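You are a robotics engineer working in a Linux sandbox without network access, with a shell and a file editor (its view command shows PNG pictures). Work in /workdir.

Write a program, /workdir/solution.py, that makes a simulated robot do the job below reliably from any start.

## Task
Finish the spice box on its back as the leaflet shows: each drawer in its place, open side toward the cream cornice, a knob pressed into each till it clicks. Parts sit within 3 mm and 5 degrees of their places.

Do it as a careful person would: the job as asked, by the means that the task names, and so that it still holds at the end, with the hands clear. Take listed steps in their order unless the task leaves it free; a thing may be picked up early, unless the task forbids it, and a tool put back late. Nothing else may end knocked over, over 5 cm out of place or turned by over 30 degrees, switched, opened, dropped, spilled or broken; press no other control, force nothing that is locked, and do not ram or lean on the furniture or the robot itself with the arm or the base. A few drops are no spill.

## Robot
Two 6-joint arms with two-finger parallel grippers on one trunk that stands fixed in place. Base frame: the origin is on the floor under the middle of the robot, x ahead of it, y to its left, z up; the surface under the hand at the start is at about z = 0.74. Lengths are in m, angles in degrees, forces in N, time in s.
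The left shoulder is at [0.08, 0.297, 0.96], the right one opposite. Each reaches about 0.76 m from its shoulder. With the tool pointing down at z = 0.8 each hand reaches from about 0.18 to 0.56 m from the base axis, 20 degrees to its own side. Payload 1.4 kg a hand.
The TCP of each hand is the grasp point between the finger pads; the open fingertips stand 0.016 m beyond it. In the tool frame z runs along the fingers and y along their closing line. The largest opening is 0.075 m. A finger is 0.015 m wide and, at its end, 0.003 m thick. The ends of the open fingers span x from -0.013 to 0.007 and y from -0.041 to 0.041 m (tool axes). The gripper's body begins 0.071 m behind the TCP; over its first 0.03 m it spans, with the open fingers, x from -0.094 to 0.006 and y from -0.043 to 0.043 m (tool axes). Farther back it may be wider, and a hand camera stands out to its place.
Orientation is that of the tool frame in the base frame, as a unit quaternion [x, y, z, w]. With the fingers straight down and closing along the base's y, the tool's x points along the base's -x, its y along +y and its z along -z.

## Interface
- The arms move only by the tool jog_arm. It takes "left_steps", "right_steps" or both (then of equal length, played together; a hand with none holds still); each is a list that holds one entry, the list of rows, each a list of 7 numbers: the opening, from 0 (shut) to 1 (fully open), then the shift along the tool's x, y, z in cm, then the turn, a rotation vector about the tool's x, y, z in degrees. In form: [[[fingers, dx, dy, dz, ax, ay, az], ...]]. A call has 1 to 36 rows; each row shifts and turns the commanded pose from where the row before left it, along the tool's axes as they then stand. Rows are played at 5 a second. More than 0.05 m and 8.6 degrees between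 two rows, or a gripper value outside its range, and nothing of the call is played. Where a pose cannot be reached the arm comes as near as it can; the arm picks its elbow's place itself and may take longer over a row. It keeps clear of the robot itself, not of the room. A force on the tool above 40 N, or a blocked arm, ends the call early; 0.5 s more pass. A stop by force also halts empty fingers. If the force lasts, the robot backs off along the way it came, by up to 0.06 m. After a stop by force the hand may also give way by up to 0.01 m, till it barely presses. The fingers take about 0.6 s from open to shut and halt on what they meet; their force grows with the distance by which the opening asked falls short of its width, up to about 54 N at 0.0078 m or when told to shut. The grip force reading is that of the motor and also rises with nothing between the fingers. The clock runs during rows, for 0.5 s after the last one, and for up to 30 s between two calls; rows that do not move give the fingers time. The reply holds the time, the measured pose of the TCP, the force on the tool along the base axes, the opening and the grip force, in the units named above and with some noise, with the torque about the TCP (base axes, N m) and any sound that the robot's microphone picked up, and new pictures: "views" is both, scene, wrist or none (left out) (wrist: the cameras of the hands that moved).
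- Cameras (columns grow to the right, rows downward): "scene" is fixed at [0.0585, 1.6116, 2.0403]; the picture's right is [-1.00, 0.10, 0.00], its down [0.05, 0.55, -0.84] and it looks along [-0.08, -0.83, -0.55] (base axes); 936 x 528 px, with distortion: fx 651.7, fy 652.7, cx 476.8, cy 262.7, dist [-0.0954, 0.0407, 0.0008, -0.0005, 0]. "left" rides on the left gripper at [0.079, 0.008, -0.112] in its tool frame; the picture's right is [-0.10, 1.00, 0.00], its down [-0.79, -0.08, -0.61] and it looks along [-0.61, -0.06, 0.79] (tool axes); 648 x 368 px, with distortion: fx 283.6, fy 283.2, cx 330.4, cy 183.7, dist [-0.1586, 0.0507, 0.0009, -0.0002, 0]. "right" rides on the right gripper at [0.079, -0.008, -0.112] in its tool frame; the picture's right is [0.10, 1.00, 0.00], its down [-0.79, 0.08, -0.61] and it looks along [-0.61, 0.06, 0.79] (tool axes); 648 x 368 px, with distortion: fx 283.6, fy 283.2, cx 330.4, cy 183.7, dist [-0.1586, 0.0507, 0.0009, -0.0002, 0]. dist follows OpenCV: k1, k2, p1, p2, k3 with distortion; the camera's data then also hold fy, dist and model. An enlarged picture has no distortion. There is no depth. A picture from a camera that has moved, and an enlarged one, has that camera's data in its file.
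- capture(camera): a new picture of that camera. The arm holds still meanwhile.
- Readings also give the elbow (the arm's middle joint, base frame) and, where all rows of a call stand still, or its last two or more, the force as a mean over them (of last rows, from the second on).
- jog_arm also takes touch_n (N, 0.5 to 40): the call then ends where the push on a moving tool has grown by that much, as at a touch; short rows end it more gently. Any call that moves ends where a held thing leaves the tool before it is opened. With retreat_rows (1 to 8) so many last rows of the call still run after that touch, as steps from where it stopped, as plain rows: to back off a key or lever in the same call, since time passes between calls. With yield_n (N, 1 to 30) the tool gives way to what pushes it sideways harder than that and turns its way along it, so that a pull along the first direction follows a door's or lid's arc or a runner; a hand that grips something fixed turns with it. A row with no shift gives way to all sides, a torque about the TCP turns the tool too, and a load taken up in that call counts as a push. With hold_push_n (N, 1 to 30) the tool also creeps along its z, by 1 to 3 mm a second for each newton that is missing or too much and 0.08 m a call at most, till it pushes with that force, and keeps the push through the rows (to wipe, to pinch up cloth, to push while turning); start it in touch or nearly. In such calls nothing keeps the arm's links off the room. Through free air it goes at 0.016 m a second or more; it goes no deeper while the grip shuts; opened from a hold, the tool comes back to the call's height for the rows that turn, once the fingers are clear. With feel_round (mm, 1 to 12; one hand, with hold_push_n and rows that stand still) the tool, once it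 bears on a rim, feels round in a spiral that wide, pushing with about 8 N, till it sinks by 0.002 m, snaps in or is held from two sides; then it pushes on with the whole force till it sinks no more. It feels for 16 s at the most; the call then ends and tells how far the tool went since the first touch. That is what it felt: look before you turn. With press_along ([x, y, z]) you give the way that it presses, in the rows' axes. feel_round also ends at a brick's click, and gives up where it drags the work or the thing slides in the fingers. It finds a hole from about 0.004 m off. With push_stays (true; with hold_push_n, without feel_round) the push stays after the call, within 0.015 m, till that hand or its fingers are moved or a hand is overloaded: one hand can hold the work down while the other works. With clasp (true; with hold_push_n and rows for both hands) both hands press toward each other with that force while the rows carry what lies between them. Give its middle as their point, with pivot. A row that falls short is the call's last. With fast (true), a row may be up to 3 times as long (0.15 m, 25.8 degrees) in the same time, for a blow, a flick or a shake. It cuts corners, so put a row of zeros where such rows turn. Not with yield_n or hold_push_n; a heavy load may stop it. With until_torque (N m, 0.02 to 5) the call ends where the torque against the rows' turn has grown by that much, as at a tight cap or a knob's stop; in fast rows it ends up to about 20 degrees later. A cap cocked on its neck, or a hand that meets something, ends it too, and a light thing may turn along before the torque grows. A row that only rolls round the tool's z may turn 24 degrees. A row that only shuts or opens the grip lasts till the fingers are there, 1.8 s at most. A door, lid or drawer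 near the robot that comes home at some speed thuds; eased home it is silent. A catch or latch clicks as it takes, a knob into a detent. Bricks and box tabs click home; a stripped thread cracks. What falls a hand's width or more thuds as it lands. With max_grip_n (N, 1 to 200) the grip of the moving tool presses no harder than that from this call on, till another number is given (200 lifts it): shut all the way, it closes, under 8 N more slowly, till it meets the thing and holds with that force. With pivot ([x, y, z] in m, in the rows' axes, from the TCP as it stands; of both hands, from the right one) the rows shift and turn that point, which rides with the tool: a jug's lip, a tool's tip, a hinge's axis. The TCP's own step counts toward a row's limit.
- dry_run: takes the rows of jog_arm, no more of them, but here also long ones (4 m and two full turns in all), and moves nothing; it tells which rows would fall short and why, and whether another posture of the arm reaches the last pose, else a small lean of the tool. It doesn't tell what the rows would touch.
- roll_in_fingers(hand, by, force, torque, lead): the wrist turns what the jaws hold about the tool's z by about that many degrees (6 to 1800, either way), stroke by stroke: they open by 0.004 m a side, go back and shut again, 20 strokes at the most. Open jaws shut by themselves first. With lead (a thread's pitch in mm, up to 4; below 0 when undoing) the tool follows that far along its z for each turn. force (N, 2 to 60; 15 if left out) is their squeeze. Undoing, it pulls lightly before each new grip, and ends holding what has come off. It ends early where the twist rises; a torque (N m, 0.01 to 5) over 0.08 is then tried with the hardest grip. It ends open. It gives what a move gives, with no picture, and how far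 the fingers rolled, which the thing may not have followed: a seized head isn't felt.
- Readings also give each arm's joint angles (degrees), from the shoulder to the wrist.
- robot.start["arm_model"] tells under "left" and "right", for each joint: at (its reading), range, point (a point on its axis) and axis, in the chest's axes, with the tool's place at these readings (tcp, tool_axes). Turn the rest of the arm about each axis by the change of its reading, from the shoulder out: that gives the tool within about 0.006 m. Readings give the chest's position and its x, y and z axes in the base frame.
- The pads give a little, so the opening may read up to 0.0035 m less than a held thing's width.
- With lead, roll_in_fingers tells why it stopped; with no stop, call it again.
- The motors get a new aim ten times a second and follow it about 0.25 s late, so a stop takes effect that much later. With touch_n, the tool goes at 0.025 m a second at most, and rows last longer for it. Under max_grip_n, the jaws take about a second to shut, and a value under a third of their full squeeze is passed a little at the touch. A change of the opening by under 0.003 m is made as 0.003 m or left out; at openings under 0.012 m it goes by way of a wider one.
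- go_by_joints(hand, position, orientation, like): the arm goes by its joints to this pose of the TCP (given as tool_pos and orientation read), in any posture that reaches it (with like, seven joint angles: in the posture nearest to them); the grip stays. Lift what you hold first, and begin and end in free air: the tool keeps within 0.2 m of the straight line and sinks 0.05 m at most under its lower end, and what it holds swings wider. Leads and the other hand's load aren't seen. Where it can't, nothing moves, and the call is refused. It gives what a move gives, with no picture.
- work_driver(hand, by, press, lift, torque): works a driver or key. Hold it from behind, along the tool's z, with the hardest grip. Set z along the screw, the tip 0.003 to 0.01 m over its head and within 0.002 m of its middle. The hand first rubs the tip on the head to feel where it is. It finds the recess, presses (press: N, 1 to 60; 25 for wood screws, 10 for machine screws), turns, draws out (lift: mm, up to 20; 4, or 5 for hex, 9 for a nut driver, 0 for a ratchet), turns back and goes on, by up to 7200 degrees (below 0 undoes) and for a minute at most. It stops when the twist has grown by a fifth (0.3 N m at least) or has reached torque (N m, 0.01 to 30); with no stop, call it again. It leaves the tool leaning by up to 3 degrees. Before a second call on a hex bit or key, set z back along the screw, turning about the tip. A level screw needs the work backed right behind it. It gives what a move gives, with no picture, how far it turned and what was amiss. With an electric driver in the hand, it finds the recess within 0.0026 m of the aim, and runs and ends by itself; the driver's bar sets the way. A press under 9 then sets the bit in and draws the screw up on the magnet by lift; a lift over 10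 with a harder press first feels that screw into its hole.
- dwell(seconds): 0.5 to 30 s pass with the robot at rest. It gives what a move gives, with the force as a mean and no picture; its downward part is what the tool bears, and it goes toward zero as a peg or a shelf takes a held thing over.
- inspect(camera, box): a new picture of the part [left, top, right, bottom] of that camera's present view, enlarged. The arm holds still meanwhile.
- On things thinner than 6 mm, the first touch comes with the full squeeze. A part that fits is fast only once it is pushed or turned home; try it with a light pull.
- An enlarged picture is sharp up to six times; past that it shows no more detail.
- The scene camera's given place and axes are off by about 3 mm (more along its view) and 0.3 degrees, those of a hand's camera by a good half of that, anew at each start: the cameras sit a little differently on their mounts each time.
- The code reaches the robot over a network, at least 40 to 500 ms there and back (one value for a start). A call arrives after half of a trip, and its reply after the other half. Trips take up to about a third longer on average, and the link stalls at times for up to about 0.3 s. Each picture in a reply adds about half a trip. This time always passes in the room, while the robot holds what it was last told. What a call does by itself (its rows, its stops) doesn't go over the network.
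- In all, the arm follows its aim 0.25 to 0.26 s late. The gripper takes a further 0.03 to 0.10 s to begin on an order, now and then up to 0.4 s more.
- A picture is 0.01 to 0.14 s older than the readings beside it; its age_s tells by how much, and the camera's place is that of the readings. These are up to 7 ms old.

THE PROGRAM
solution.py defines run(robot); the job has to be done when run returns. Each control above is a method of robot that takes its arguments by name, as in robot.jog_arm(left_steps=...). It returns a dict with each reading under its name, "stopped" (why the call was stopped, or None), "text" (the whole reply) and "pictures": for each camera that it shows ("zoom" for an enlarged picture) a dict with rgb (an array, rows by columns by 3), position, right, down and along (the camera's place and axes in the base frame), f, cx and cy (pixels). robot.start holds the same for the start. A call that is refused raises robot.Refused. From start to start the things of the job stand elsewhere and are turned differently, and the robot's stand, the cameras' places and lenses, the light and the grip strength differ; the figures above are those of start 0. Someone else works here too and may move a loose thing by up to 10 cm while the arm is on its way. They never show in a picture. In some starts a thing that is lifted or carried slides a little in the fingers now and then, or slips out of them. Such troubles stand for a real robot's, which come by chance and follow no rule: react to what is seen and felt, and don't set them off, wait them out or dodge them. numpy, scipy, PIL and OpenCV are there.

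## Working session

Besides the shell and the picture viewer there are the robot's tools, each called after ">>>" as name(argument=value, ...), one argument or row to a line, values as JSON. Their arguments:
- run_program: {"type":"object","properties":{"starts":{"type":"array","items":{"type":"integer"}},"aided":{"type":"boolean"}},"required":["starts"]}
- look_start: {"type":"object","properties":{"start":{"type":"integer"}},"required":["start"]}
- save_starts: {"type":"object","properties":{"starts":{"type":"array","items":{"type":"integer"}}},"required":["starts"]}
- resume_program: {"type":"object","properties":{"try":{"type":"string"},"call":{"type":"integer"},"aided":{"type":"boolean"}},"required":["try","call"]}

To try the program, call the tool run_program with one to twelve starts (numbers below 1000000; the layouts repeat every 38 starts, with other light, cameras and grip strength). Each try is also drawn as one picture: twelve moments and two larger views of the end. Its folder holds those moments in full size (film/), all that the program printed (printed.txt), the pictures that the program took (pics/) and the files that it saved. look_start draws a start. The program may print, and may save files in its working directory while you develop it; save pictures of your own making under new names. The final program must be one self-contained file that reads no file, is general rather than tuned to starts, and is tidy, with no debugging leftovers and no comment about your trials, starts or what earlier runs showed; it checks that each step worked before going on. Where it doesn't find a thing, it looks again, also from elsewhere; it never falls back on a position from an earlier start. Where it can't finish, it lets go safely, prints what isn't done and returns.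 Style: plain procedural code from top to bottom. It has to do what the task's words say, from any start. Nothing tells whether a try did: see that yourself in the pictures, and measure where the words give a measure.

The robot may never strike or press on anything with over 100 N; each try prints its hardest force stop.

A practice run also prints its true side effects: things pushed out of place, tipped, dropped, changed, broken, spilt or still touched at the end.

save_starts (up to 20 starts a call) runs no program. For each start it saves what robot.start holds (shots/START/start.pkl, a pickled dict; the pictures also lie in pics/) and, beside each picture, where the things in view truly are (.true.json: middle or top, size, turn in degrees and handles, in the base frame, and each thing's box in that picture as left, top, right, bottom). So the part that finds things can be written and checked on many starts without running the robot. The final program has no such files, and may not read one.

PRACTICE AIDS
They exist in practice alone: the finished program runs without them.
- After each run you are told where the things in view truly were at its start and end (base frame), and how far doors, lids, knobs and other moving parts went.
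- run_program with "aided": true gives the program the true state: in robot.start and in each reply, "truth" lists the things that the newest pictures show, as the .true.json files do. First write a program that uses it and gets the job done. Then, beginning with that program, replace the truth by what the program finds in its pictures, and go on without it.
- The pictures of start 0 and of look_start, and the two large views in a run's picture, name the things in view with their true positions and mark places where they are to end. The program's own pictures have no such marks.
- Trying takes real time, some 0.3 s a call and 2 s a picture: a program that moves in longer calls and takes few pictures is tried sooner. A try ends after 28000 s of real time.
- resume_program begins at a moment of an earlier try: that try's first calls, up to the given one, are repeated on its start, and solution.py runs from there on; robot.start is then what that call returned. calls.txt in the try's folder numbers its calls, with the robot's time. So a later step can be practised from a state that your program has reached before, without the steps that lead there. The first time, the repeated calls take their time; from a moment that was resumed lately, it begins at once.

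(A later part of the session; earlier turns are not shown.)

```bash
cd /workdir/runs/003_start1; ls -R . | head -50; cat calls.txt; head -c 5000 printed.txt
```

```text
.:
calls.txt
film
film.png
pics
printed.txt
solution.py

./film:
00_0s.png
01_0s.png
02_0s.png
03_0s.png
04_0s.png
05_0s.png
06_4s.png
07_4s.png
08_4s.png
09_4s.png
10_4s.png
11_4s.png

./pics:
000_left.json
000_left.png
000_right.json
000_right.png
000_scene.json
000_scene.png
001_zoom.json
001_zoom.png
002_zoom.json
002_zoom.png
003_zoom.json
003_zoom.png
004_zoom.json
004_zoom.png
005_zoom.json
005_zoom.png
006_right.json
006_right.png
007_zoom.json
007_zoom.png
1 0.2 s inspect
2 0.6 s inspect
3 1.0 s inspect
4 1.4 s inspect
5 1.8 s inspect
6 3.3 s jog_arm
7 3.7 s inspect
3.13.15 (main, Aug  5 2026, 12:25:43) [GCC 15.3.0] /workdir/runs/003_start1 ['Refused', 'start']
4.31 times; it has an f, cx and cy of its own
{'position': array([ 0.3367, -1.1827,  2.0813]), 'right': array([0.8352, 0.5499, 0.    ]), 'down': array([ 0.4021, -0.6107, -0.6822]), 'along': array([-0.3751,  0.5698, -0.7312]), 'f': 1973.1, 'cx': 82.4, 'cy': -74.5, 'age_s': 0.122} (526, 936, 3)
dict_keys(['stopped', 'text', '4.31 times; it has an f, cx and cy of its own', 'truth', 'pictures'])
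{'position': array([ 0.2283, -0.1391,  1.1044]), 'right': array([-0.1134,  0.9936,  0.0028]), 'down': array([0.7777, 0.087 , 0.6225]), 'along': array([ 0.6183,  0.0726, -0.7826]), 'f': 758.0, 'cx': 368.5, 'cy': -43.7, 'age_s': 0.015} (372, 648, 3)
{'position': array([ 0.2283, -0.1391,  1.1044]), 'right': array([-0.1134,  0.9936,  0.0028]), 'down': array([0.7777, 0.087 , 0.6225]), 'along': array([ 0.6183,  0.0726, -0.7826]), 'f': 559.4, 'cx': 166.8, 'cy': 294.5, 'age_s': 0.028} (372, 648, 3)
{'position': array([ 0.2283, -0.1391,  1.1044]), 'right': array([-0.1134,  0.9936,  0.0028]), 'down': array([0.7777, 0.087 , 0.6225]), 'along': array([ 0.6183,  0.0726, -0.7826]), 'f': 248.8, 'cx': 329.7, 'cy': 186.4, 'age_s': 0.038} (372, 648, 3)
{'position': array([ 0.2283, -0.1391,  1.1044]), 'right': array([-0.1134,  0.9936,  0.0028]), 'down': array([0.7777, 0.087 , 0.6225]), 'along': array([ 0.6183,  0.0726, -0.7826]), 'f': 2267.8, 'cx': 1126.7, 'cy': 1057.3, 'age_s': 0.017} (372, 648, 3)
time: 3.3
left_tool_pos: [0.3072, 0.1308, 0.9964]
left_orientation: [0.005, 1.0, -0.017, 0.007]
left_ft_force: [0.4, -0.6, 0.3]
left_moment: [0.0, -0.02, -0.03]
left_gripper_width: 0.075
left_gripper_force: 0.1
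left_joint angles: [29.6, 12.9, 0.0, 86.4, 79.2, 88.7, 29.0]
left_elbow: [0.1279, 0.261, 1.217]
right_tool_pos: [0.3082, -0.1294, 0.9895]
right_orientation: [-0.005, 0.998, 0.001, -0.066]
right_ft_force: [-4.7, -2.0, -3.8]
right_moment: [-0.02, -0.1, 0.0]
right_gripper_width: 0.075
right_gripper_force: 0.0
right_joint angles: [28.6, 20.9, 0.0, 79.3, 86.4, 86.4, 27.8]
right_elbow: [0.16, -0.245, 1.207]
right hand out of reach, approached as far as the arm can: row 3 (row 3: joint 4 at its end (1 is at the shoulder); short by 0.002 m and 5.0 degrees)
right joints allow a turn about the tool's z of: [90.0, -150.0]
chest position: [0.0002, 0.0001, 0.96]
chest axes: [[1.0, 0.0, 0.0], [0.0, 1.0, 0.0], [0.0, 0.0, 1.0]]
[{'name': 'blue spice drawer', 'centre': [0.531, -0.234, 0.784], 'size': [0.046, 0.046, 0.07], 'yaw': 167.0, 'tilt': 0, 'foot_top_z': [0.749, 0.819]}, {'name': 'teal spice drawer', 'centre': [0.362, 0.311, 0.784], 'size': [0.046, 0.046, 0.07], 'yaw': 46.0, 'tilt': 0, 'foot_top_z': [0.749, 0.819]}, {'name': 'green spice drawer', 'centre': [0.314, -0.371, 0.784], 'size': [0.046, 0.046, 0.07], 'yaw': 21.0, 'tilt': 0, 'foot_top_z': [0.749, 0.819]}, {'name': 'yellow spice drawer', 'centre': [0.259, 0.282, 0.784], 'size': [0.046, 0.046, 0.07], 'yaw': -35.0, 'tilt': 0, 'foot_top_z': [0.749, 0.819]}, {'name': 'purple spice drawer', 'centre': [0.489, -0.326, 0.784], 'size': [0.064, 0.046, 0.07], 'yaw': -114.0, 'tilt': 0, 'foot_top_z': [0.749, 0.819]}, {'name': 'orange spice drawer', 'centre': [0.453, 0.161, 0.784], 'size': [0.064, 0.046, 0.07], 'yaw': 91.0, 'tilt': 0, 'foot_top_z': [0.749, 0.819]}, {'name': 'cream spice drawer', 'centre': [0.469, 0.349, 0.784], 'size': [0.064, 0.046, 0.07], 'yaw': -62.0, 'tilt': 0, 'foot_top_z': [0.749, 0.819]}, {'name': 'wooden peg knob',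 'centre': [0.349, 0.138, 0.758], 'size': [0.021, 0.021, 0.031], 'yaw': 32.0, 'tilt': 76, 'foot_top_z': [0.742, 0.773]}, {'name': 'wooden peg knob', 'centre': [0.363, -0.226, 0.758], 'size': [0.021, 0.021, 0.031], 'yaw': 53.0, 'tilt': 76, 'foot_top_z': [0.742, 0.773]}, {'name': 'wooden peg knob', 'centre': [0.222, -0.117, 0.758], 'size': [0.021, 0.021, 0.031], 'yaw': 152.0, 'tilt': 76, 'foot_top_z': [0.742, 0.773]}, {'name': 'wooden peg knob', 'centre': [0.58, 0.081, 0.749], 'size': [0.021, 0.021, 0.031], 'yaw': -117.0, 'tilt': 76, 'foot_top_z': [0.731, 0.766]}, {'name': 'wooden peg knob', 'centre': [0.237, -0.061, 0.758], 'size': [0.021, 0.021, 0.031], 'yaw': -151.0, 'tilt': 76, 'foot_top_z': [0.742, 0.773]}, {'name': 'wooden peg knob', 'centre': [0.26, -0.257, 0.758], 'size': [0.021, 0.021, 0.031], 'yaw': -178.0, 'tilt': 76, 'foot_top_z': [0.742, 0.773]}, {'name': 'wooden peg knob', 'centre': [0.426, -0.393, 0.758], 'size': [0.021, 0.021, 0.031], 'yaw': 82.0, 'tilt': 76, 'foot_top_z': [0.742, 0.773]}, {'name': 'spice box', 'centre': [0.428, -0.028, 0.791], 'size': [0.248, 0.174, 0.084], 'yaw': -90.0, 'tilt': 0, 'foot_top_z': [0.749, 0.833]}, {'name': 'spice box work board', 'centre': [0.385, -0.028, 0.75], 'size': [0.8, 0.33, 0.021], 'yaw': -90.0, 'tilt': 0, 'foot_top_z': [0.74, 0.761]}]
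```

View /workdir/runs/003_start1/film.png

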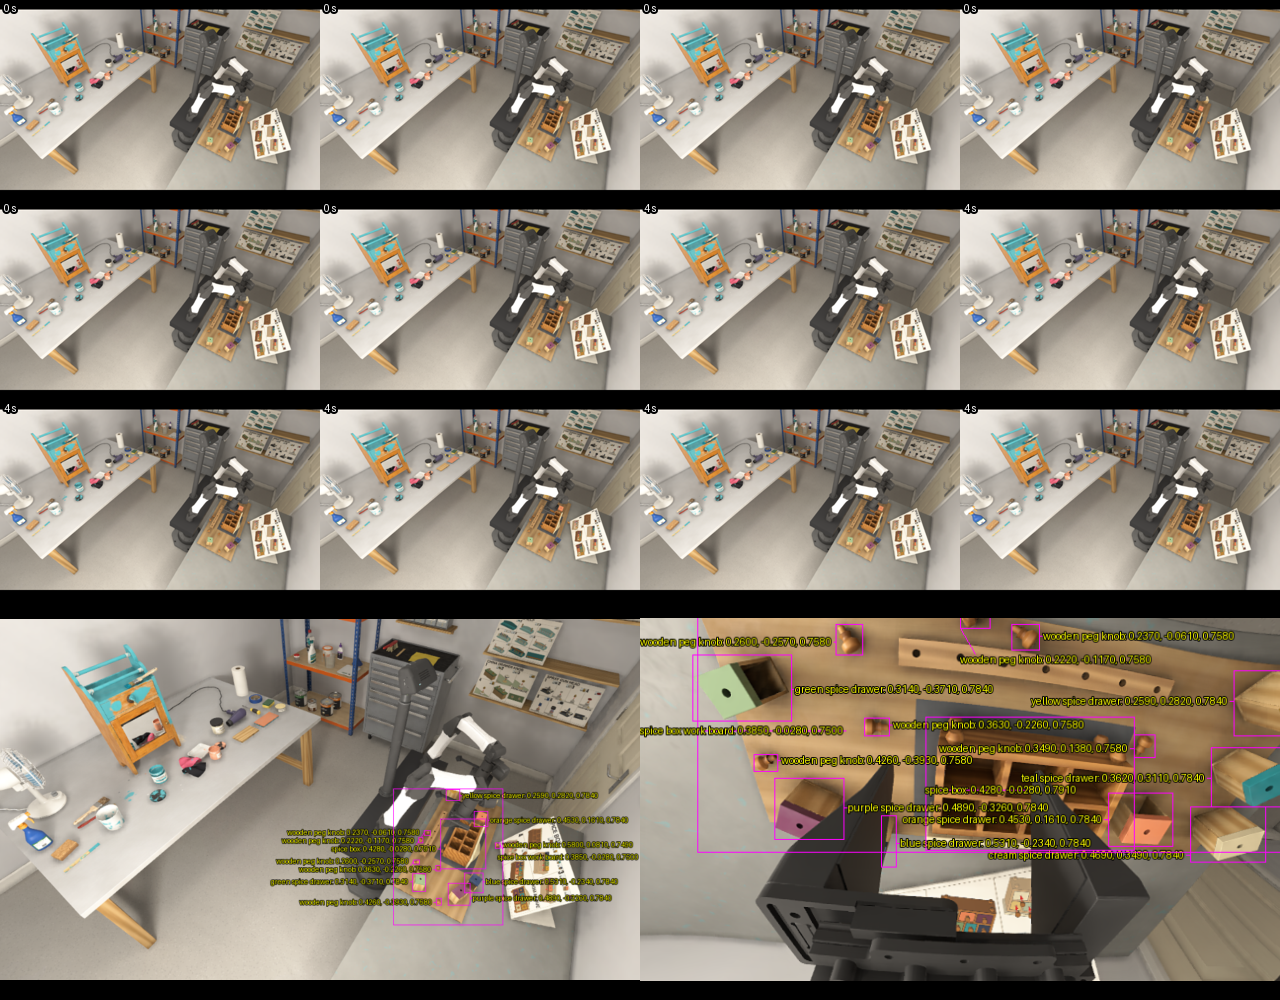

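```bash
cd /workdir; cat > grid.py <<'E'
import sys,cv2,numpy as np
out=sys.argv[1]; cols=int(sys.argv[2]); ims=[cv2.imread(f) for f in sys.argv[3:]]
h=max(i.shape[0] for i in ims); w=max(i.shape[1] for i in ims)
rows=(len(ims)+cols-1)//cols
G=np.zeros((rows*h,cols*w,3),np.uint8)
for k,(i,f) in enumerate(zip(ims,sys.argv[3:])):
    G[k//cols*h:k//cols*h+i.shape[0],k%cols*w:k%cols*w+i.shape[1]]=i
    cv2.putText(G,f.split('/')[-1][:-4],(k%cols*w+4,k//cols*h+14),0,0.45,(0,255,255),1)
cv2.imwrite(out,G)
E
P=runs/003_start1/pics; python3 grid.py v/a.png 2 $P/002_zoom.png $P/003_zoom.png $P/004_zoom.png $P/005_zoom.png
```

```text
(no output)
```

View /workdir/v/a.png

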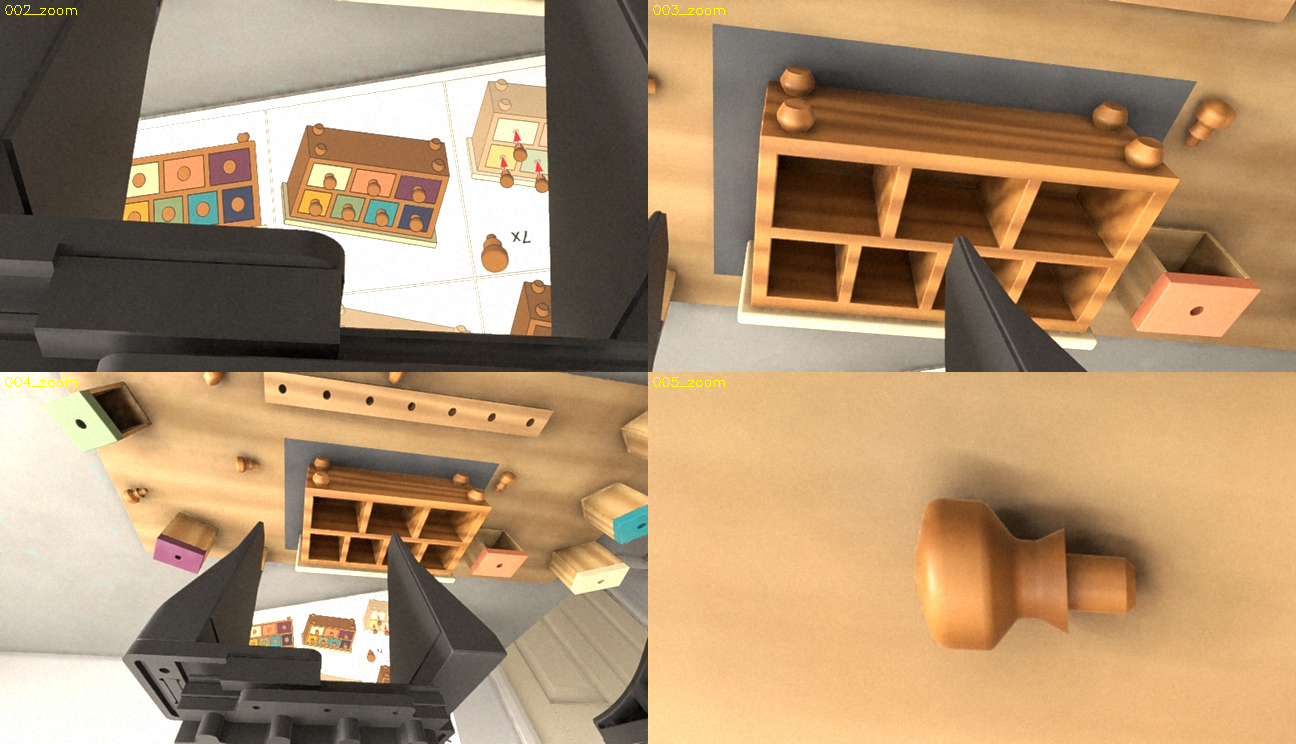

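```bash
mkdir -p /workdir/dev; cd /workdir/dev; cat > kin0.py <<'E'
import pickle,numpy as np
np.set_printoptions(precision=4,suppress=True,linewidth=160)
for s in (0,1,5):
  d=pickle.load(open(f'../shots/{s}/start.pkl','rb'))
  for h in ('left','right'):
    m=d['arm_model'][h]
    P=np.array(m['point']);A=np.array(m['axis']);T=np.array(m['tool_axes']).T;tcp=np.array(m['tcp']);q=np.array(m['at'])
    n=A[1]; r=np.array([n[1],-n[0],0])
    f=lambda p:np.array([(p-P[0])@r,(p-P[0])@n,p[2]])
    # wrist point
    t=np.linalg.lstsq(np.c_[A[5],-A[6]],P[6]-P[5],rcond=None)[0]
    W=P[5]+t[0]*A[5]
    u=f(P[3])-f(P[1]);v=f(P[4])-f(P[3]);w=f(W)-f(P[4])
    ang=lambda u:np.degrees(np.arctan2(u[0],u[2]))
    print(s,h,P[0],f(P[1]),'L',np.hypot(u[0],u[2]).round(4),np.hypot(v[0],v[2]).round(4),np.hypot(w[0],w[2]).round(4),'Wn',f(W)[1].round(4),'Wtool',T.T@(W-tcp),
     'a1',(np.degrees(np.arctan2(r[1],r[0]))-q[0]*A[0][2]).round(2),'a2',(ang(u)-q[1]).round(2),'a3',(ang(v)-ang(u)-q[3]).round(2),'a4',(ang(w)-ang(v)-q[4]).round(2), 'j5 vs w',(A[5]@(W-P[4])).round(4), 'axis6',T.T@A[6], 'z.n',np.degrees(np.arccos(T[:,2]@n)).round(2),q[5],'j6',np.degrees(np.arctan2(A[5]@T[:,1],A[5]@T[:,0])).round(2),q[6])
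E
python3 kin0.py; cd ..; python3 - <<'E'
import pickle,cv2,numpy as np,json
ims=[]
for s in range(26):
    d=pickle.load(open(f'shots/{s}/start.pkl','rb'))
    t=json.load(open(f'shots/{s}/pics/000_scene.true.json'))['things']
    b=[x for x in t if x['name']=='spice box'][0]['centre']
    p=d['pictures']['scene']
    # rectified view of the leaflet's region
    c=np.array([b[0]+0.36,b[1],0.87])
    v=c-p['position'];z=v@p['along'];u=v@p['right']/z*p['f']+p['cx'];w=v@p['down']/z*p['f']+p['cy']
    r=0.3/z*p['f']
    M=np.array([[130/r,0,130-u*130/r],[0,130/r,130-w*130/r]])
    im=cv2.warpAffine(p['rgb'],M,(260,260),flags=cv2.INTER_CUBIC)
    cv2.putText(im,str(s),(3,14),0,0.5,(255,0,0),1)
    ims.append(im)
ims+= [ims[0]*0]*2
cv2.imwrite('v/a.png',np.vstack([np.hstack(ims[i*7:i*7+7]) for i in range(4)])[:,:,::-1])
E
```

```text
0 left [ 0.06    0.3    -0.0409] [ 0.02   -0.0001  0.    ] L 0.264 0.2523 0.074 Wn 0.0001 Wtool [-0.044   0.     -0.1663] a1 0.0 a2 0.01 a3 -13.76 a4 13.75 j5 vs w -0.0 axis6 [ 0.      0.0001 -1.0001] z.n 89.37 90.63 j6 -171.42 8.58
0 right [ 0.06   -0.3    -0.0409] [0.02   0.0001 0.    ] L 0.264 0.2522 0.074 Wn -0.0 Wtool [-0.0439  0.     -0.1663] a1 -0.0 a2 -0.0 a3 -13.76 a4 -346.24 j5 vs w -0.0 axis6 [ 0.0001 -0.      1.    ] z.n 91.01 91.01 j6 21.06 -21.05
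1 left [ 0.06    0.3    -0.0409] [ 0.02 -0.    0.  ] L 0.264 0.2522 0.074 Wn 0.0 Wtool [-0.0439  0.     -0.1662] a1 0.0 a2 -0.0 a3 -13.76 a4 13.74 j5 vs w 0.0 axis6 [ 0.0001  0.     -1.    ] z.n 91.25 88.75 j6 -151.02 28.98
1 right [ 0.06   -0.3    -0.0409] [0.02   0.0001 0.    ] L 0.2641 0.2522 0.074 Wn -0.0 Wtool [-0.044  -0.     -0.1662] a1 -0.0 a2 0.01 a3 -13.75 a4 13.76 j5 vs w 0.0 axis6 [-0.0001 -0.      1.    ] z.n 90.17 90.17 j6 -29.49 29.49
5 left [ 0.06    0.3    -0.0409] [ 0.02 -0.    0.  ] L 0.264 0.2523 0.074 Wn -0.0 Wtool [-0.0439 -0.     -0.1663] a1 0.01 a2 -0.01 a3 -13.75 a4 13.75 j5 vs w 0.0 axis6 [ 0. -0. -1.] z.n 89.3 90.7 j6 -132.15 47.85
5 right [ 0.06   -0.3    -0.0409] [0.02 0.   0.  ] L 0.264 0.2522 0.074 Wn 0.0001 Wtool [-0.0439  0.0001 -0.1663] a1 0.0 a2 0.01 a3 -13.78 a4 13.77 j5 vs w 0.0 axis6 [0.     0.0001 1.    ] z.n 90.25 90.25 j6 -0.65 0.65
```

View /workdir/v/a.png

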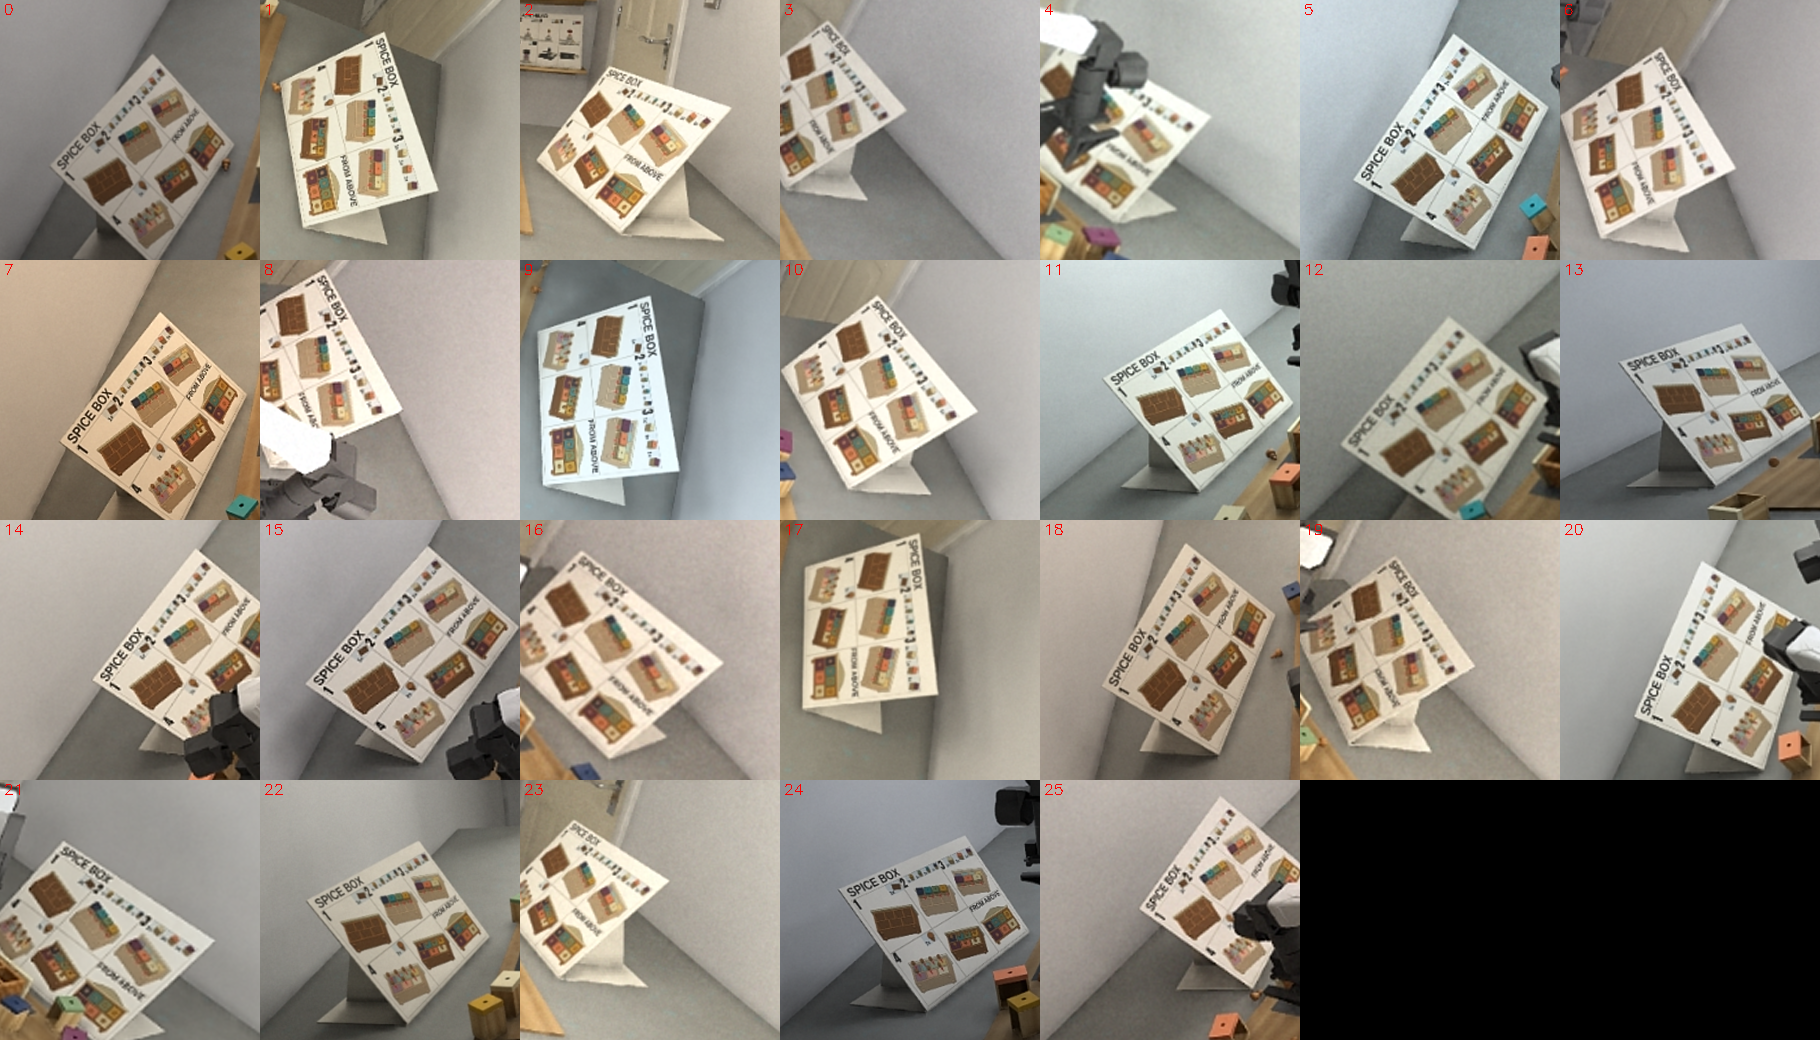

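```bash
cd /workdir/dev; cat > kin.py <<'E'
import numpy as np
from scipy.spatial.transform import Rotation as Rot
D=np.pi/180
BASE={'left':np.array([0.06,0.3,0.96]),'right':np.array([0.06,-0.3,0.96])}
WRIST=np.array([-0.044,0,-0.1662])
LO=np.array([-148,-88,2,-88,-88,-118])*D; HI=np.array([148,118,175,88,88,118])*D
def pose(R,p):
    T=np.zeros(np.shape(p)[:-1]+(4,4)); T[...,:3,:3]=R; T[...,:3,3]=p; T[...,3,3]=1; return T
def rot(v): return Rot.from_rotvec(v).as_matrix()
def inv(T):
    Rt=np.swapaxes(T[...,:3,:3],-1,-2); return pose(Rt,-(Rt@T[...,:3,3,None])[...,0])
def joints_of(r,h):
    j=np.array(r[h+'_joint angles']);s=1 if h=='right' else -1
    return np.array([s*j[0],j[1],j[3],j[4],s*(90-j[5]),s*j[6]])*D
def fk(h,q):
    q=np.asarray(q);a,q2,q3,q4,b,c=[q[...,i,None] for i in range(6)]
    z0=0*a; r=np.concatenate([np.cos(a),np.sin(a),z0],-1); n=np.concatenate([-np.sin(a),np.cos(a),z0],-1); up=np.array([0,0,1.])
    dr=lambda t:np.sin(t)*r+np.cos(t)*up
    f=q2+q3+q4
    W=BASE[h]+0.02*r+0.264*dr(q2)+0.2522*dr(q2+q3-13.76*D)+0.074*dr(f)
    z=np.cos(b)*dr(f)+np.sin(b)*n; x0=dr(f+np.pi/2); y0=np.cross(z,x0)
    x=np.cos(c)*x0+np.sin(c)*y0; R=np.stack([x,np.cross(z,x),z],-1)
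    return pose(R,W-R@WRIST)
def ik(h,T):
    R=T[...,:3,:3]; W=T[...,:3,3]+R@WRIST-BASE[h]
    a=np.arctan2(W[...,1],W[...,0]); ca,sa=np.cos(a),np.sin(a)
    z=R[...,2]; x=R[...,0]
    zr=z[...,0]*ca+z[...,1]*sa; zn=-z[...,0]*sa+z[...,1]*ca
    f=np.arctan2(zr,z[...,2])%(2*np.pi); b=np.arcsin(np.clip(zn,-1,1))
    x0=np.stack([np.cos(f)*ca,np.cos(f)*sa,-np.sin(f)],-1)
    c=np.arctan2((x*np.cross(z,x0)).sum(-1),(x*x0).sum(-1))
    u=np.hypot(W[...,0],W[...,1])-0.02-0.074*np.sin(f); v=W[...,2]-0.074*np.cos(f)
    k=(u*u+v*v-0.264**2-0.2522**2)/(2*0.264*0.2522); e=np.arccos(np.clip(k,-1,1))
    q2=np.arctan2(u,v)-np.arctan2(0.2522*np.sin(e),0.264+0.2522*np.cos(e)); q3=e+13.76*D
    q=np.stack([a,q2,q3,f-q2-q3,b,c],-1)
    room=np.minimum(np.minimum(q-LO,HI-q).min(-1),np.where(k<1,e,(1-k)))
    return q,room
def tool(p,yaw=0,tilt=0,side=0):
    return pose(rot([0,0,yaw*D])@rot([0,(180-tilt)*D,0])@rot([side*D,0,0]),np.array(p,float))
def read(r,h): return pose(Rot.from_quat(r[h+'_orientation']).as_matrix(),np.array(r[h+'_tool_pos']))
def diff(A,B):
    return (B[:3,3]-A[:3,3])*1000, Rot.from_matrix(B[:3,:3]@A[:3,:3].T).as_rotvec()/D
def rows_to(A,B,g,step=0.03,turn=7):
    dp,dr=diff(A,B); n=int(max(1,np.ceil(np.linalg.norm(dp)/1000/step),np.ceil(np.linalg.norm(dr)/turn)))
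    out=[];P=A
    for i in range(1,n+1):
        Q=pose(rot(dr*D*i/n)@A[:3,:3],A[:3,3]+dp/1000*i/n); S=inv(P)@Q; P=Q
        out.append([g]+list(S[:3,3]*100)+list(Rot.from_matrix(S[:3,:3]).as_rotvec()/D))
    return [[float(x) for x in r] for r in out]
if __name__=='__main__':
    import pickle
    np.set_printoptions(precision=2,suppress=True,linewidth=160)
    d=pickle.load(open('../shots/0/start.pkl','rb'))
    for h in BASE:
        q=joints_of(d,h); print(diff(fk(h,q),read(d,h)), (ik(h,read(d,h))[0]-q)/D)
    for z in (0.76,0.82,0.86,0.92,1.0):
        print(z,[(t,[round(x,2) for x in (lambda ok:(ok.min(),ok.max()) if len(ok) else (0,0))(np.array([x for x in np.arange(0.05,0.9,.01) if ik('left',tool([0.06+x,0.3,z],0,t))[1]>5*D]))]) for t in (-30,-15,0,15,30,40)].__repr__().replace('np.float64',''))
E
python3 kin.py
cat > ../solution.py <<'E'
import sys; sys.path.insert(0,'/workdir/dev')
from kin import *
import pickle
np.set_printoptions(precision=2,suppress=True,linewidth=160)
def run(robot):
    cmd={h:read(robot.start,h) for h in BASE}; log=[]
    def go(h,T,g=1,tag='',**k):
        rows=rows_to(cmd[h],T,g)
        r=robot.jog_arm(**{h+'_steps':[rows]},**k); cmd[h]=T
        dp,dr=diff(T,read(r,h))
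        print(tag,len(rows),r['time'],r['stopped'],dp,dr,'dq',(joints_of(r,h)-ik(h,T)[0])/D,r[h+'_ft_force'],[l for l in r['text'].split('\n') if 'reach' in l])
        for c,p in r.get('pictures',{}).items(): log.append((tag,h,c,p,{k:v for k,v in r.items() if k!='pictures'}))
        go.r=r
        return r
    def zoom(h,box,tag):
        r=robot.inspect(camera=h,box=box); log.append((tag,h,'zoom',r['pictures']['zoom'],{k:v for k,v in go.r.items() if k!='pictures'}))
    robot.inspect(camera='scene',box=[720,280,860,440])
    h='right'
    go('left',tool([0.25,0.35,1.0],0,10))
    T=tool([0.45,-0.1,0.95],20,15)
    go(h,T,tag='a')
    for i in range(3): go(h,T,tag='zero')
    for ax in range(3):
        for s in (1,1,1,1,-1,-1,-1,-1):
            T=T.copy(); T[ax,3]+=0.002*s; go(h,T,tag=f'ax{ax} {s}')
    go(h,tool([0.50,-0.05,1.0],10,60),tag='leaf',views='wrist')
    zoom(h,[150,0,500,200],'leaf')
    pickle.dump(log,open('log.pkl','wb'))
E
```

```text
(array([-0.16,  0.03, -0.36]), array([-0.03, -0.02, -0.06])) [ 0.01 -0.07  0.16 -0.11 -0.02  0.07]
(array([0.3 , 0.1 , 0.31]), array([-0.05, -0.13, -0.01])) [ 0.03 -0.06 -0.03 -0.05  0.01  0.05]
0.76 [(-30, [(0.05), (0.34)]), (-15, [(0.05), (0.42)]), (0, [(0.08), (0.49)]), (15, [(0.14), (0.55)]), (30, [(0.21), (0.61)]), (40, [(0.25), (0.65)])]
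0.82 [(-30, [(0.05), (0.31)]), (-15, [(0.05), (0.4)]), (0, [(0.05), (0.48)]), (15, [(0.07), (0.54)]), (30, [(0.16), (0.6)]), (40, [(0.22), (0.65)])]
0.86 [(-30, [(0.05), (0.28)]), (-15, [(0.05), (0.37)]), (0, [(0.05), (0.46)]), (15, [(0.05), (0.53)]), (30, [(0.08), (0.6)]), (40, [(0.12), (0.64)])]
0.92 [(-30, [(0.05), (0.19)]), (-15, [(0.05), (0.31)]), (0, [(0.05), (0.42)]), (15, [(0.05), (0.51)]), (30, [(0.05), (0.58)]), (40, [(0.09), (0.62)])]
1.0 [(-30, [0, 0]), (-15, [0, 0]), (0, [(0.15), (0.3)]), (15, [(0.1), (0.45)]), (30, [(0.07), (0.54)]), (40, [(0.08), (0.59)])]
```

>>> run_program(
  starts=[1],
)

```text
start 1: the program ran to its end; ended at 34 s after 32 calls; force stops 0; side effects: none; picture: runs/004_start1/film.png
truly, at the start (base frame, m): blue spice drawer middle [0.531, -0.234, 0.784], turned 167.0 degrees; teal spice drawer middle [0.362, 0.311, 0.784], turned 46.0 degrees; green spice drawer middle [0.314, -0.371, 0.784], turned 21.0 degrees; yellow spice drawer middle [0.259, 0.282, 0.784], turned -35.0 degrees; purple spice drawer middle [0.489, -0.326, 0.784], turned -114.0 degrees; orange spice drawer middle [0.453, 0.161, 0.784], turned 91.0 degrees; cream spice drawer middle [0.469, 0.349, 0.784], turned -62.0 degrees; wooden peg knob middle [0.349, 0.138, 0.758], turned 32.0 degrees; wooden peg knob middle [0.363, -0.226, 0.758], turned 53.0 degrees; wooden peg knob middle [0.222, -0.117, 0.758], turned 152.0 degrees; wooden peg knob middle [0.58, 0.081, 0.749], turned -117.0 degrees; wooden peg knob middle [0.237, -0.061, 0.758], turned -151.0 degrees; wooden peg knob middle [0.26, -0.257, 0.758], turned -178.0 degrees; wooden peg knob middle [0.426, -0.393, 0.758], turned 82.0 degrees; spice box middle [0.428,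 -0.028, 0.791], turned -90.0 degrees; spice box work board middle [0.385, -0.028, 0.75], turned -90.0 degrees
truly, at the end (base frame, m): blue spice drawer middle [0.531, -0.234, 0.784], turned 167.0 degrees; teal spice drawer middle [0.362, 0.311, 0.784], turned 46.0 degrees; green spice drawer middle [0.314, -0.371, 0.784], turned 21.0 degrees; yellow spice drawer middle [0.259, 0.282, 0.784], turned -35.0 degrees; purple spice drawer middle [0.489, -0.326, 0.784], turned -114.0 degrees; orange spice drawer middle [0.453, 0.161, 0.784], turned 91.0 degrees; cream spice drawer middle [0.469, 0.349, 0.784], turned -62.0 degrees; wooden peg knob middle [0.349, 0.138, 0.758], turned 32.0 degrees; wooden peg knob middle [0.363, -0.226, 0.758], turned 53.0 degrees; wooden peg knob middle [0.222, -0.117, 0.758], turned 152.0 degrees; wooden peg knob middle [0.58, 0.081, 0.749], turned -117.0 degrees; wooden peg knob middle [0.237, -0.061, 0.758], turned -151.0 degrees; wooden peg knob middle [0.26, -0.257, 0.758], turned -178.0 degrees; wooden peg knob middle [0.426, -0.393, 0.758], turned 82.0 degrees; spice box middle [0.428, -0.028, 0.791], turned -90.0 degrees; spice box work board middle [0.385, -0.028, 0.75], turned -90.0 degrees
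  1.73 -0.03  0.53  0.94] [-6.0, -1.8, -1.6] []
ax0 -1 1 12.5 None [-4.6  1.6  5.1] [ 0.79  0.1  -0.5 ] dq [ 0.2  -1.2   0.72  0.17  0.56  0.83] [-3.7, -1.4, -0.9] []
ax0 -1 1 13.5 None [-2.7  1.5  5.1] [ 0.79  0.1  -0.5 ] dq [ 0.08 -0.7   0.03  0.47  0.59  0.71] [-0.8, -0.4, 0.2] []
ax0 -1 1 14.4 None [-0.9  1.5  5. ] [ 0.78  0.09 -0.39] dq [-0.04 -0.31 -0.65  0.66  0.62  0.6 ] [1.4, 1.3, 2.7] []
ax0 -1 1 15.4 None [-1.   0.9  2.6] [ 0.59  0.52 -0.39] dq [-0.16  0.07 -0.82  0.94  0.65  0.48] [3.5, 0.7, 2.0] []
ax1 1 1 16.4 None [-1.9 -0.4  2.1] [ 0.54  0.63 -0.16] dq [-0.19 -0.08 -0.32  0.78  0.71  0.26] [2.0, 1.2, 0.6] []
ax1 1 1 17.4 None [-2.3 -1.6  1.9] [ 0.54  0.63 -0.16] dq [-0.32 -0.33  0.08  0.62  0.77  0.03] [-1.4, -1.5, 0.5] []
ax1 1 1 18.3 None [-2.4 -3.4  1.9] [ 0.54  0.63 -0.16] dq [-0.55 -0.59  0.5   0.46  0.83 -0.19] [-0.1, -1.0, 0.9] []
ax1 1 1 19.4 None [-3.6 -3.   2. ] [0.49 0.62 0.17] dq [-0.38 -0.85  0.82  0.3   0.89 -0.31] [-2.2, -2.0, -0.6] []
ax1 -1 1 20.3 None [-3.6 -1.   2. ] [0.49 0.62 0.17] dq [-0.15 -0.59  0.4   0.46  0.83 -0.19] [-2.3, -1.7, -1.0] []
ax1 -1 1 21.3 None [-3.3  0.2  2. ] [0.51 0.62 0.06] dq [-0.02 -0.33 -0.02  0.62  0.77  0.03] [-1.7, -1.0, -0.4] []
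ax1 -1 1 22.3 None [-2.6  1.3  2.1] [ 0.52  0.63 -0.05] dq [ 0.01 -0.08 -0.32  0.78  0.71  0.26] [1.5, 0.6, 1.4] []
ax1 -1 1 23.2 None [-2.4  2.9  2.1] [ 0.54  0.63 -0.16] dq [ 0.24  0.17 -0.72  0.94  0.65  0.48] [0.8, 1.0, 1.1] []
ax2 1 1 24.2 None [-2.3  2.8  0.1] [ 0.54  0.63 -0.16] dq [ 0.14  0.14 -0.21  0.46  0.65  0.48] [0.1, 0.3, 0.6] []
ax2 1 1 25.2 None [-2.2  2.8 -1.8] [ 0.54  0.63 -0.16] dq [ 0.14  0.1   0.2  -0.02  0.65  0.48] [-0.7, -0.1, -0.4] []
ax2 1 1 26.1 None [-2.2  2.7 -3.8] [ 0.54  0.63 -0.16] dq [ 0.14  0.06  0.72 -0.5   0.65  0.48] [-1.2, -1.8, -1.3] []
ax2 1 1 27.1 None [-2.   2.7 -5.7] [ 0.54  0.63 -0.16] dq [ 0.14  0.01  1.15 -0.88  0.65  0.48] [-2.8, -0.8, -1.0] []
ax2 -1 1 28.1 None [-2.   2.6 -3.6] [ 0.54  0.63 -0.16] dq [ 0.14  0.06  0.72 -0.5   0.65  0.48] [-1.1, -0.8, -1.4] []
ax2 -1 1 29.1 None [-2.1  2.7 -1.6] [ 0.54  0.63 -0.16] dq [ 0.14  0.1   0.2  -0.02  0.65  0.48] [0.0, -0.1, -0.2] []
ax2 -1 1 30.0 None [-2.   2.6  0.3] [ 0.54  0.63 -0.16] dq [ 0.14  0.14 -0.31  0.46  0.65  0.48] [1.8, 0.3, 1.3] []
ax2 -1 1 31.0 None [-2.2  2.6  2.2] [ 0.54  0.63 -0.16] dq [ 0.14  0.07 -0.72  0.94  0.65  0.48] [2.9, 2.4, 2.2] []
leaf 7 33.1 None [ -4.9  -1.  -19.2] [-2.04  3.86  1.22] dq [-0.17  1.78 -0.8   3.29  1.45 -0.26] [4.0, 3.1, 0.2] []
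```

```bash
cd /workdir; head -12 runs/004_start1/printed.txt; P=runs/004_start1/pics; ls $P; python3 grid.py v/a.png 2 $P/001_zoom.png $P/031_right.png $P/032_zoom.png
```

```text
 8 2.8 None [-2.2  1.   0.3] [0.9  1.97 1.57] dq [-0.54  1.21 -0.85  1.36  1.56 -1.74] [2.5, 0.5, 1.6] []
a 6 4.8 None [-13.8  -0.1   1.6] [ 0.19  2.   -1.12] dq [ 0.44 -1.43  1.78  1.34  0.65  1.78] [-5.5, -2.2, -1.6] []
zero 1 5.7 None [-12.1   0.1   1.9] [ 0.29  1.54 -0.42] dq [ 0.34 -1.43  1.78  0.94  0.65  0.98] [-5.2, -1.8, -1.6] []
zero 1 6.7 None [-11.9   0.1   1.9] [ 0.29  1.54 -0.42] dq [ 0.34 -1.43  1.68  0.94  0.65  0.98] [-4.8, -2.2, -1.3] []
zero 1 7.7 None [-11.8   0.1   2. ] [ 0.29  1.54 -0.42] dq [ 0.34 -1.43  1.68  0.94  0.65  0.98] [-4.4, -2.4, -1.0] []
ax0 1 1 8.6 None [-10.2   0.8   4.6] [ 0.51  0.98 -0.4 ] dq [ 0.36 -1.71  1.55  0.66  0.62  1.  ] [-5.5, -2.7, -2.4] []
ax0 1 1 9.6 None [-9.8  1.6  4.1] [ 0.54  0.76 -0.4 ] dq [ 0.48 -1.7   1.63  0.47  0.59  1.01] [-6.0, -2.5, -1.9] []
ax0 1 1 10.6 None [-8.8  1.1  4.2] [ 0.6   0.54 -0.52] dq [ 0.3  -1.7   1.72  0.17  0.56  0.93] [-5.9, -3.4, -2.2] []
ax0 1 1 11.5 None [-7.5  1.4  5. ] [ 0.75  0.32 -0.49] dq [ 0.31 -1.8   1.73 -0.03  0.53  0.94] [-6.0, -1.8, -1.6] []
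ax0 -1 1 12.5 None [-4.6  1.6  5.1] [ 0.79  0.1  -0.5 ] dq [ 0.2  -1.2   0.72  0.17  0.56  0.83] [-3.7, -1.4, -0.9] []
ax0 -1 1 13.5 None [-2.7  1.5  5.1] [ 0.79  0.1  -0.5 ] dq [ 0.08 -0.7   0.03  0.47  0.59  0.71] [-0.8, -0.4, 0.2] []
ax0 -1 1 14.4 None [-0.9  1.5  5. ] [ 0.78  0.09 -0.39] dq [-0.04 -0.31 -0.65  0.66  0.62  0.6 ] [1.4, 1.3, 2.7] []
000_left.json
000_left.png
000_right.json
000_right.png
000_scene.json
000_scene.png
001_zoom.json
001_zoom.png
036_right.json
036_right.png
037_zoom.json
037_zoom.png
[ WARN:0@0.030] global loadsave.cpp:275 findDecoder imread_('runs/004_start1/pics/031_right.png'): can't open/read file: check file path/integrity
[ WARN:0@0.030] global loadsave.cpp:275 findDecoder imread_('runs/004_start1/pics/032_zoom.png'): can't open/read file: check file path/integrity
Traceback (most recent call last):
  File "/workdir/grid.py", line 3, in <module>
    h=max(i.shape[0] for i in ims); w=max(i.shape[1] for i in ims)
  File "/workdir/grid.py", line 3, in <genexpr>
    h=max(i.shape[0] for i in ims); w=max(i.shape[1] for i in ims)
          ^^^^^^^
AttributeError: 'NoneType' object has no attribute 'shape'
```

View /workdir/v/a.png

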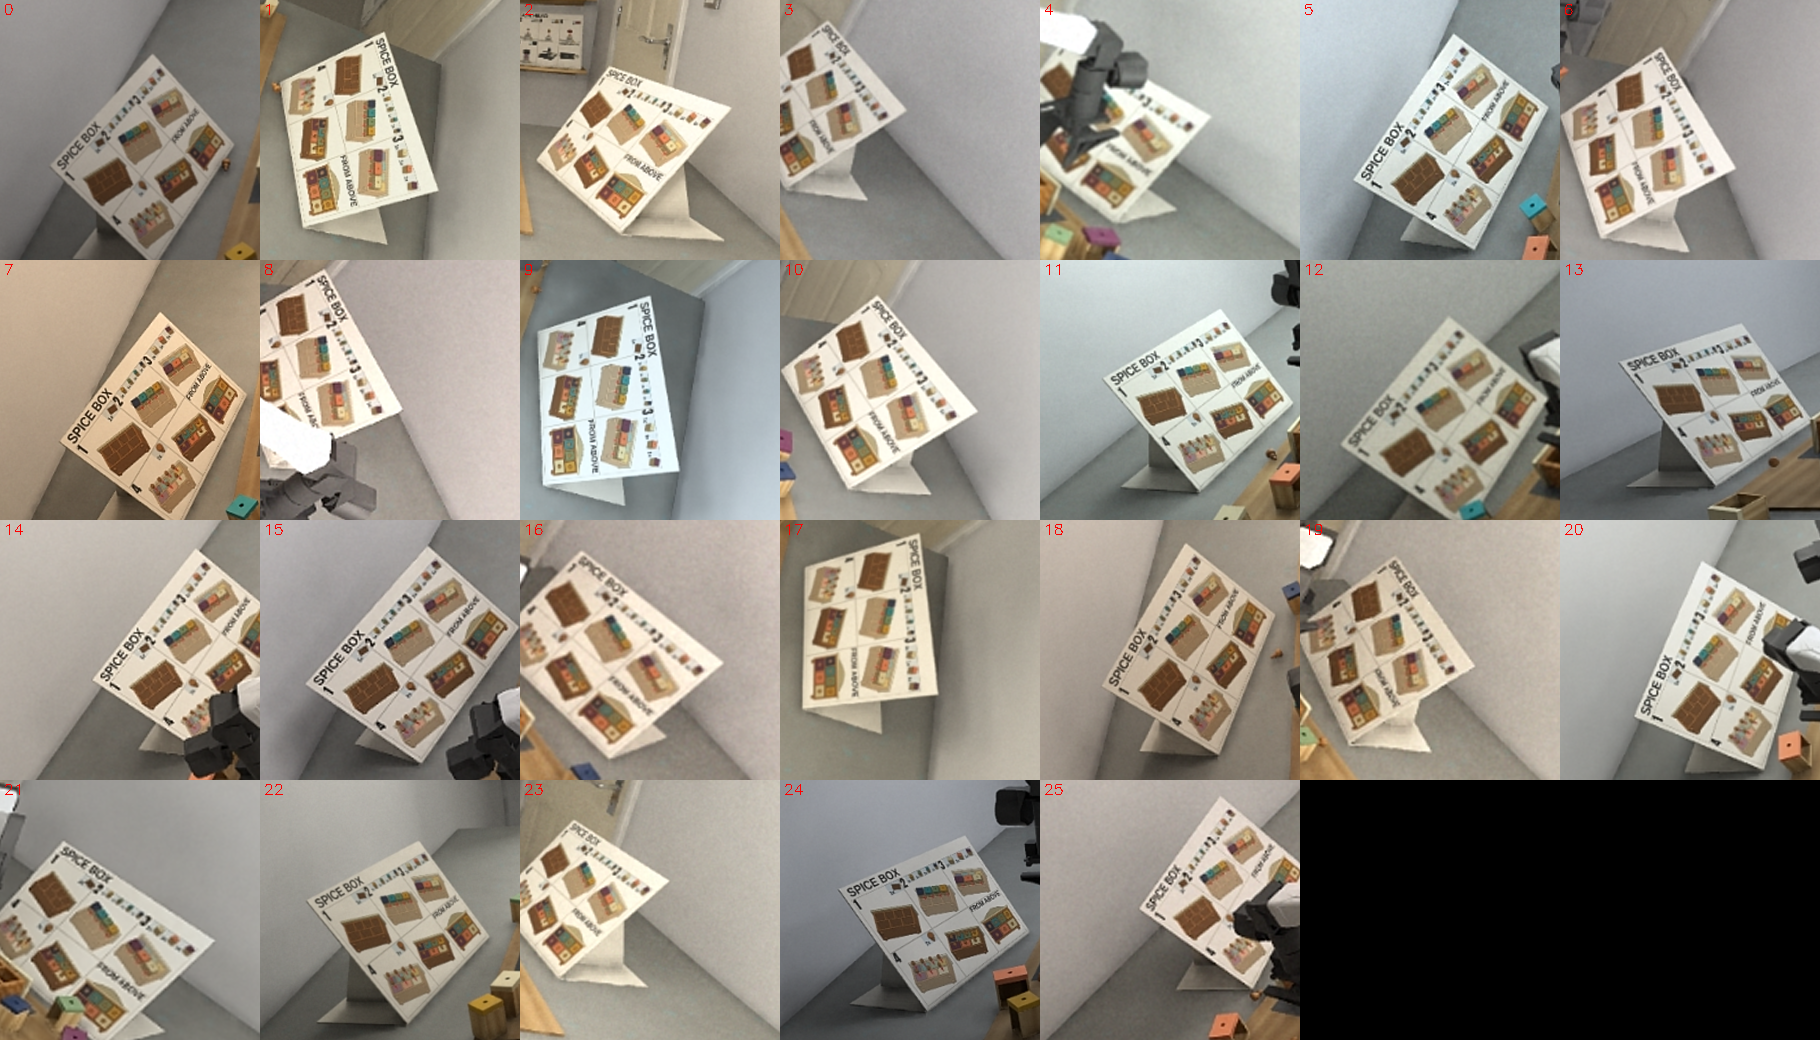

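```bash
cd /workdir; P=runs/004_start1/pics; python3 - <<'E'
import cv2,numpy as np
P='runs/004_start1/pics/'
a=cv2.imread(P+'001_zoom.png')[:,230:720]; b=cv2.imread(P+'037_zoom.png')[::-1,::-1]
a=cv2.rotate(a,cv2.ROTATE_90_COUNTERCLOCKWISE); a=cv2.resize(a,None,fx=1.3,fy=1.3,interpolation=cv2.INTER_CUBIC)
G=np.zeros((a.shape[0],a.shape[1]+648,3),np.uint8);G[:,:a.shape[1]]=a;G[:372,a.shape[1]:]=b
cv2.imwrite('v/a.png',G)
E
```

```text
(no output)
```

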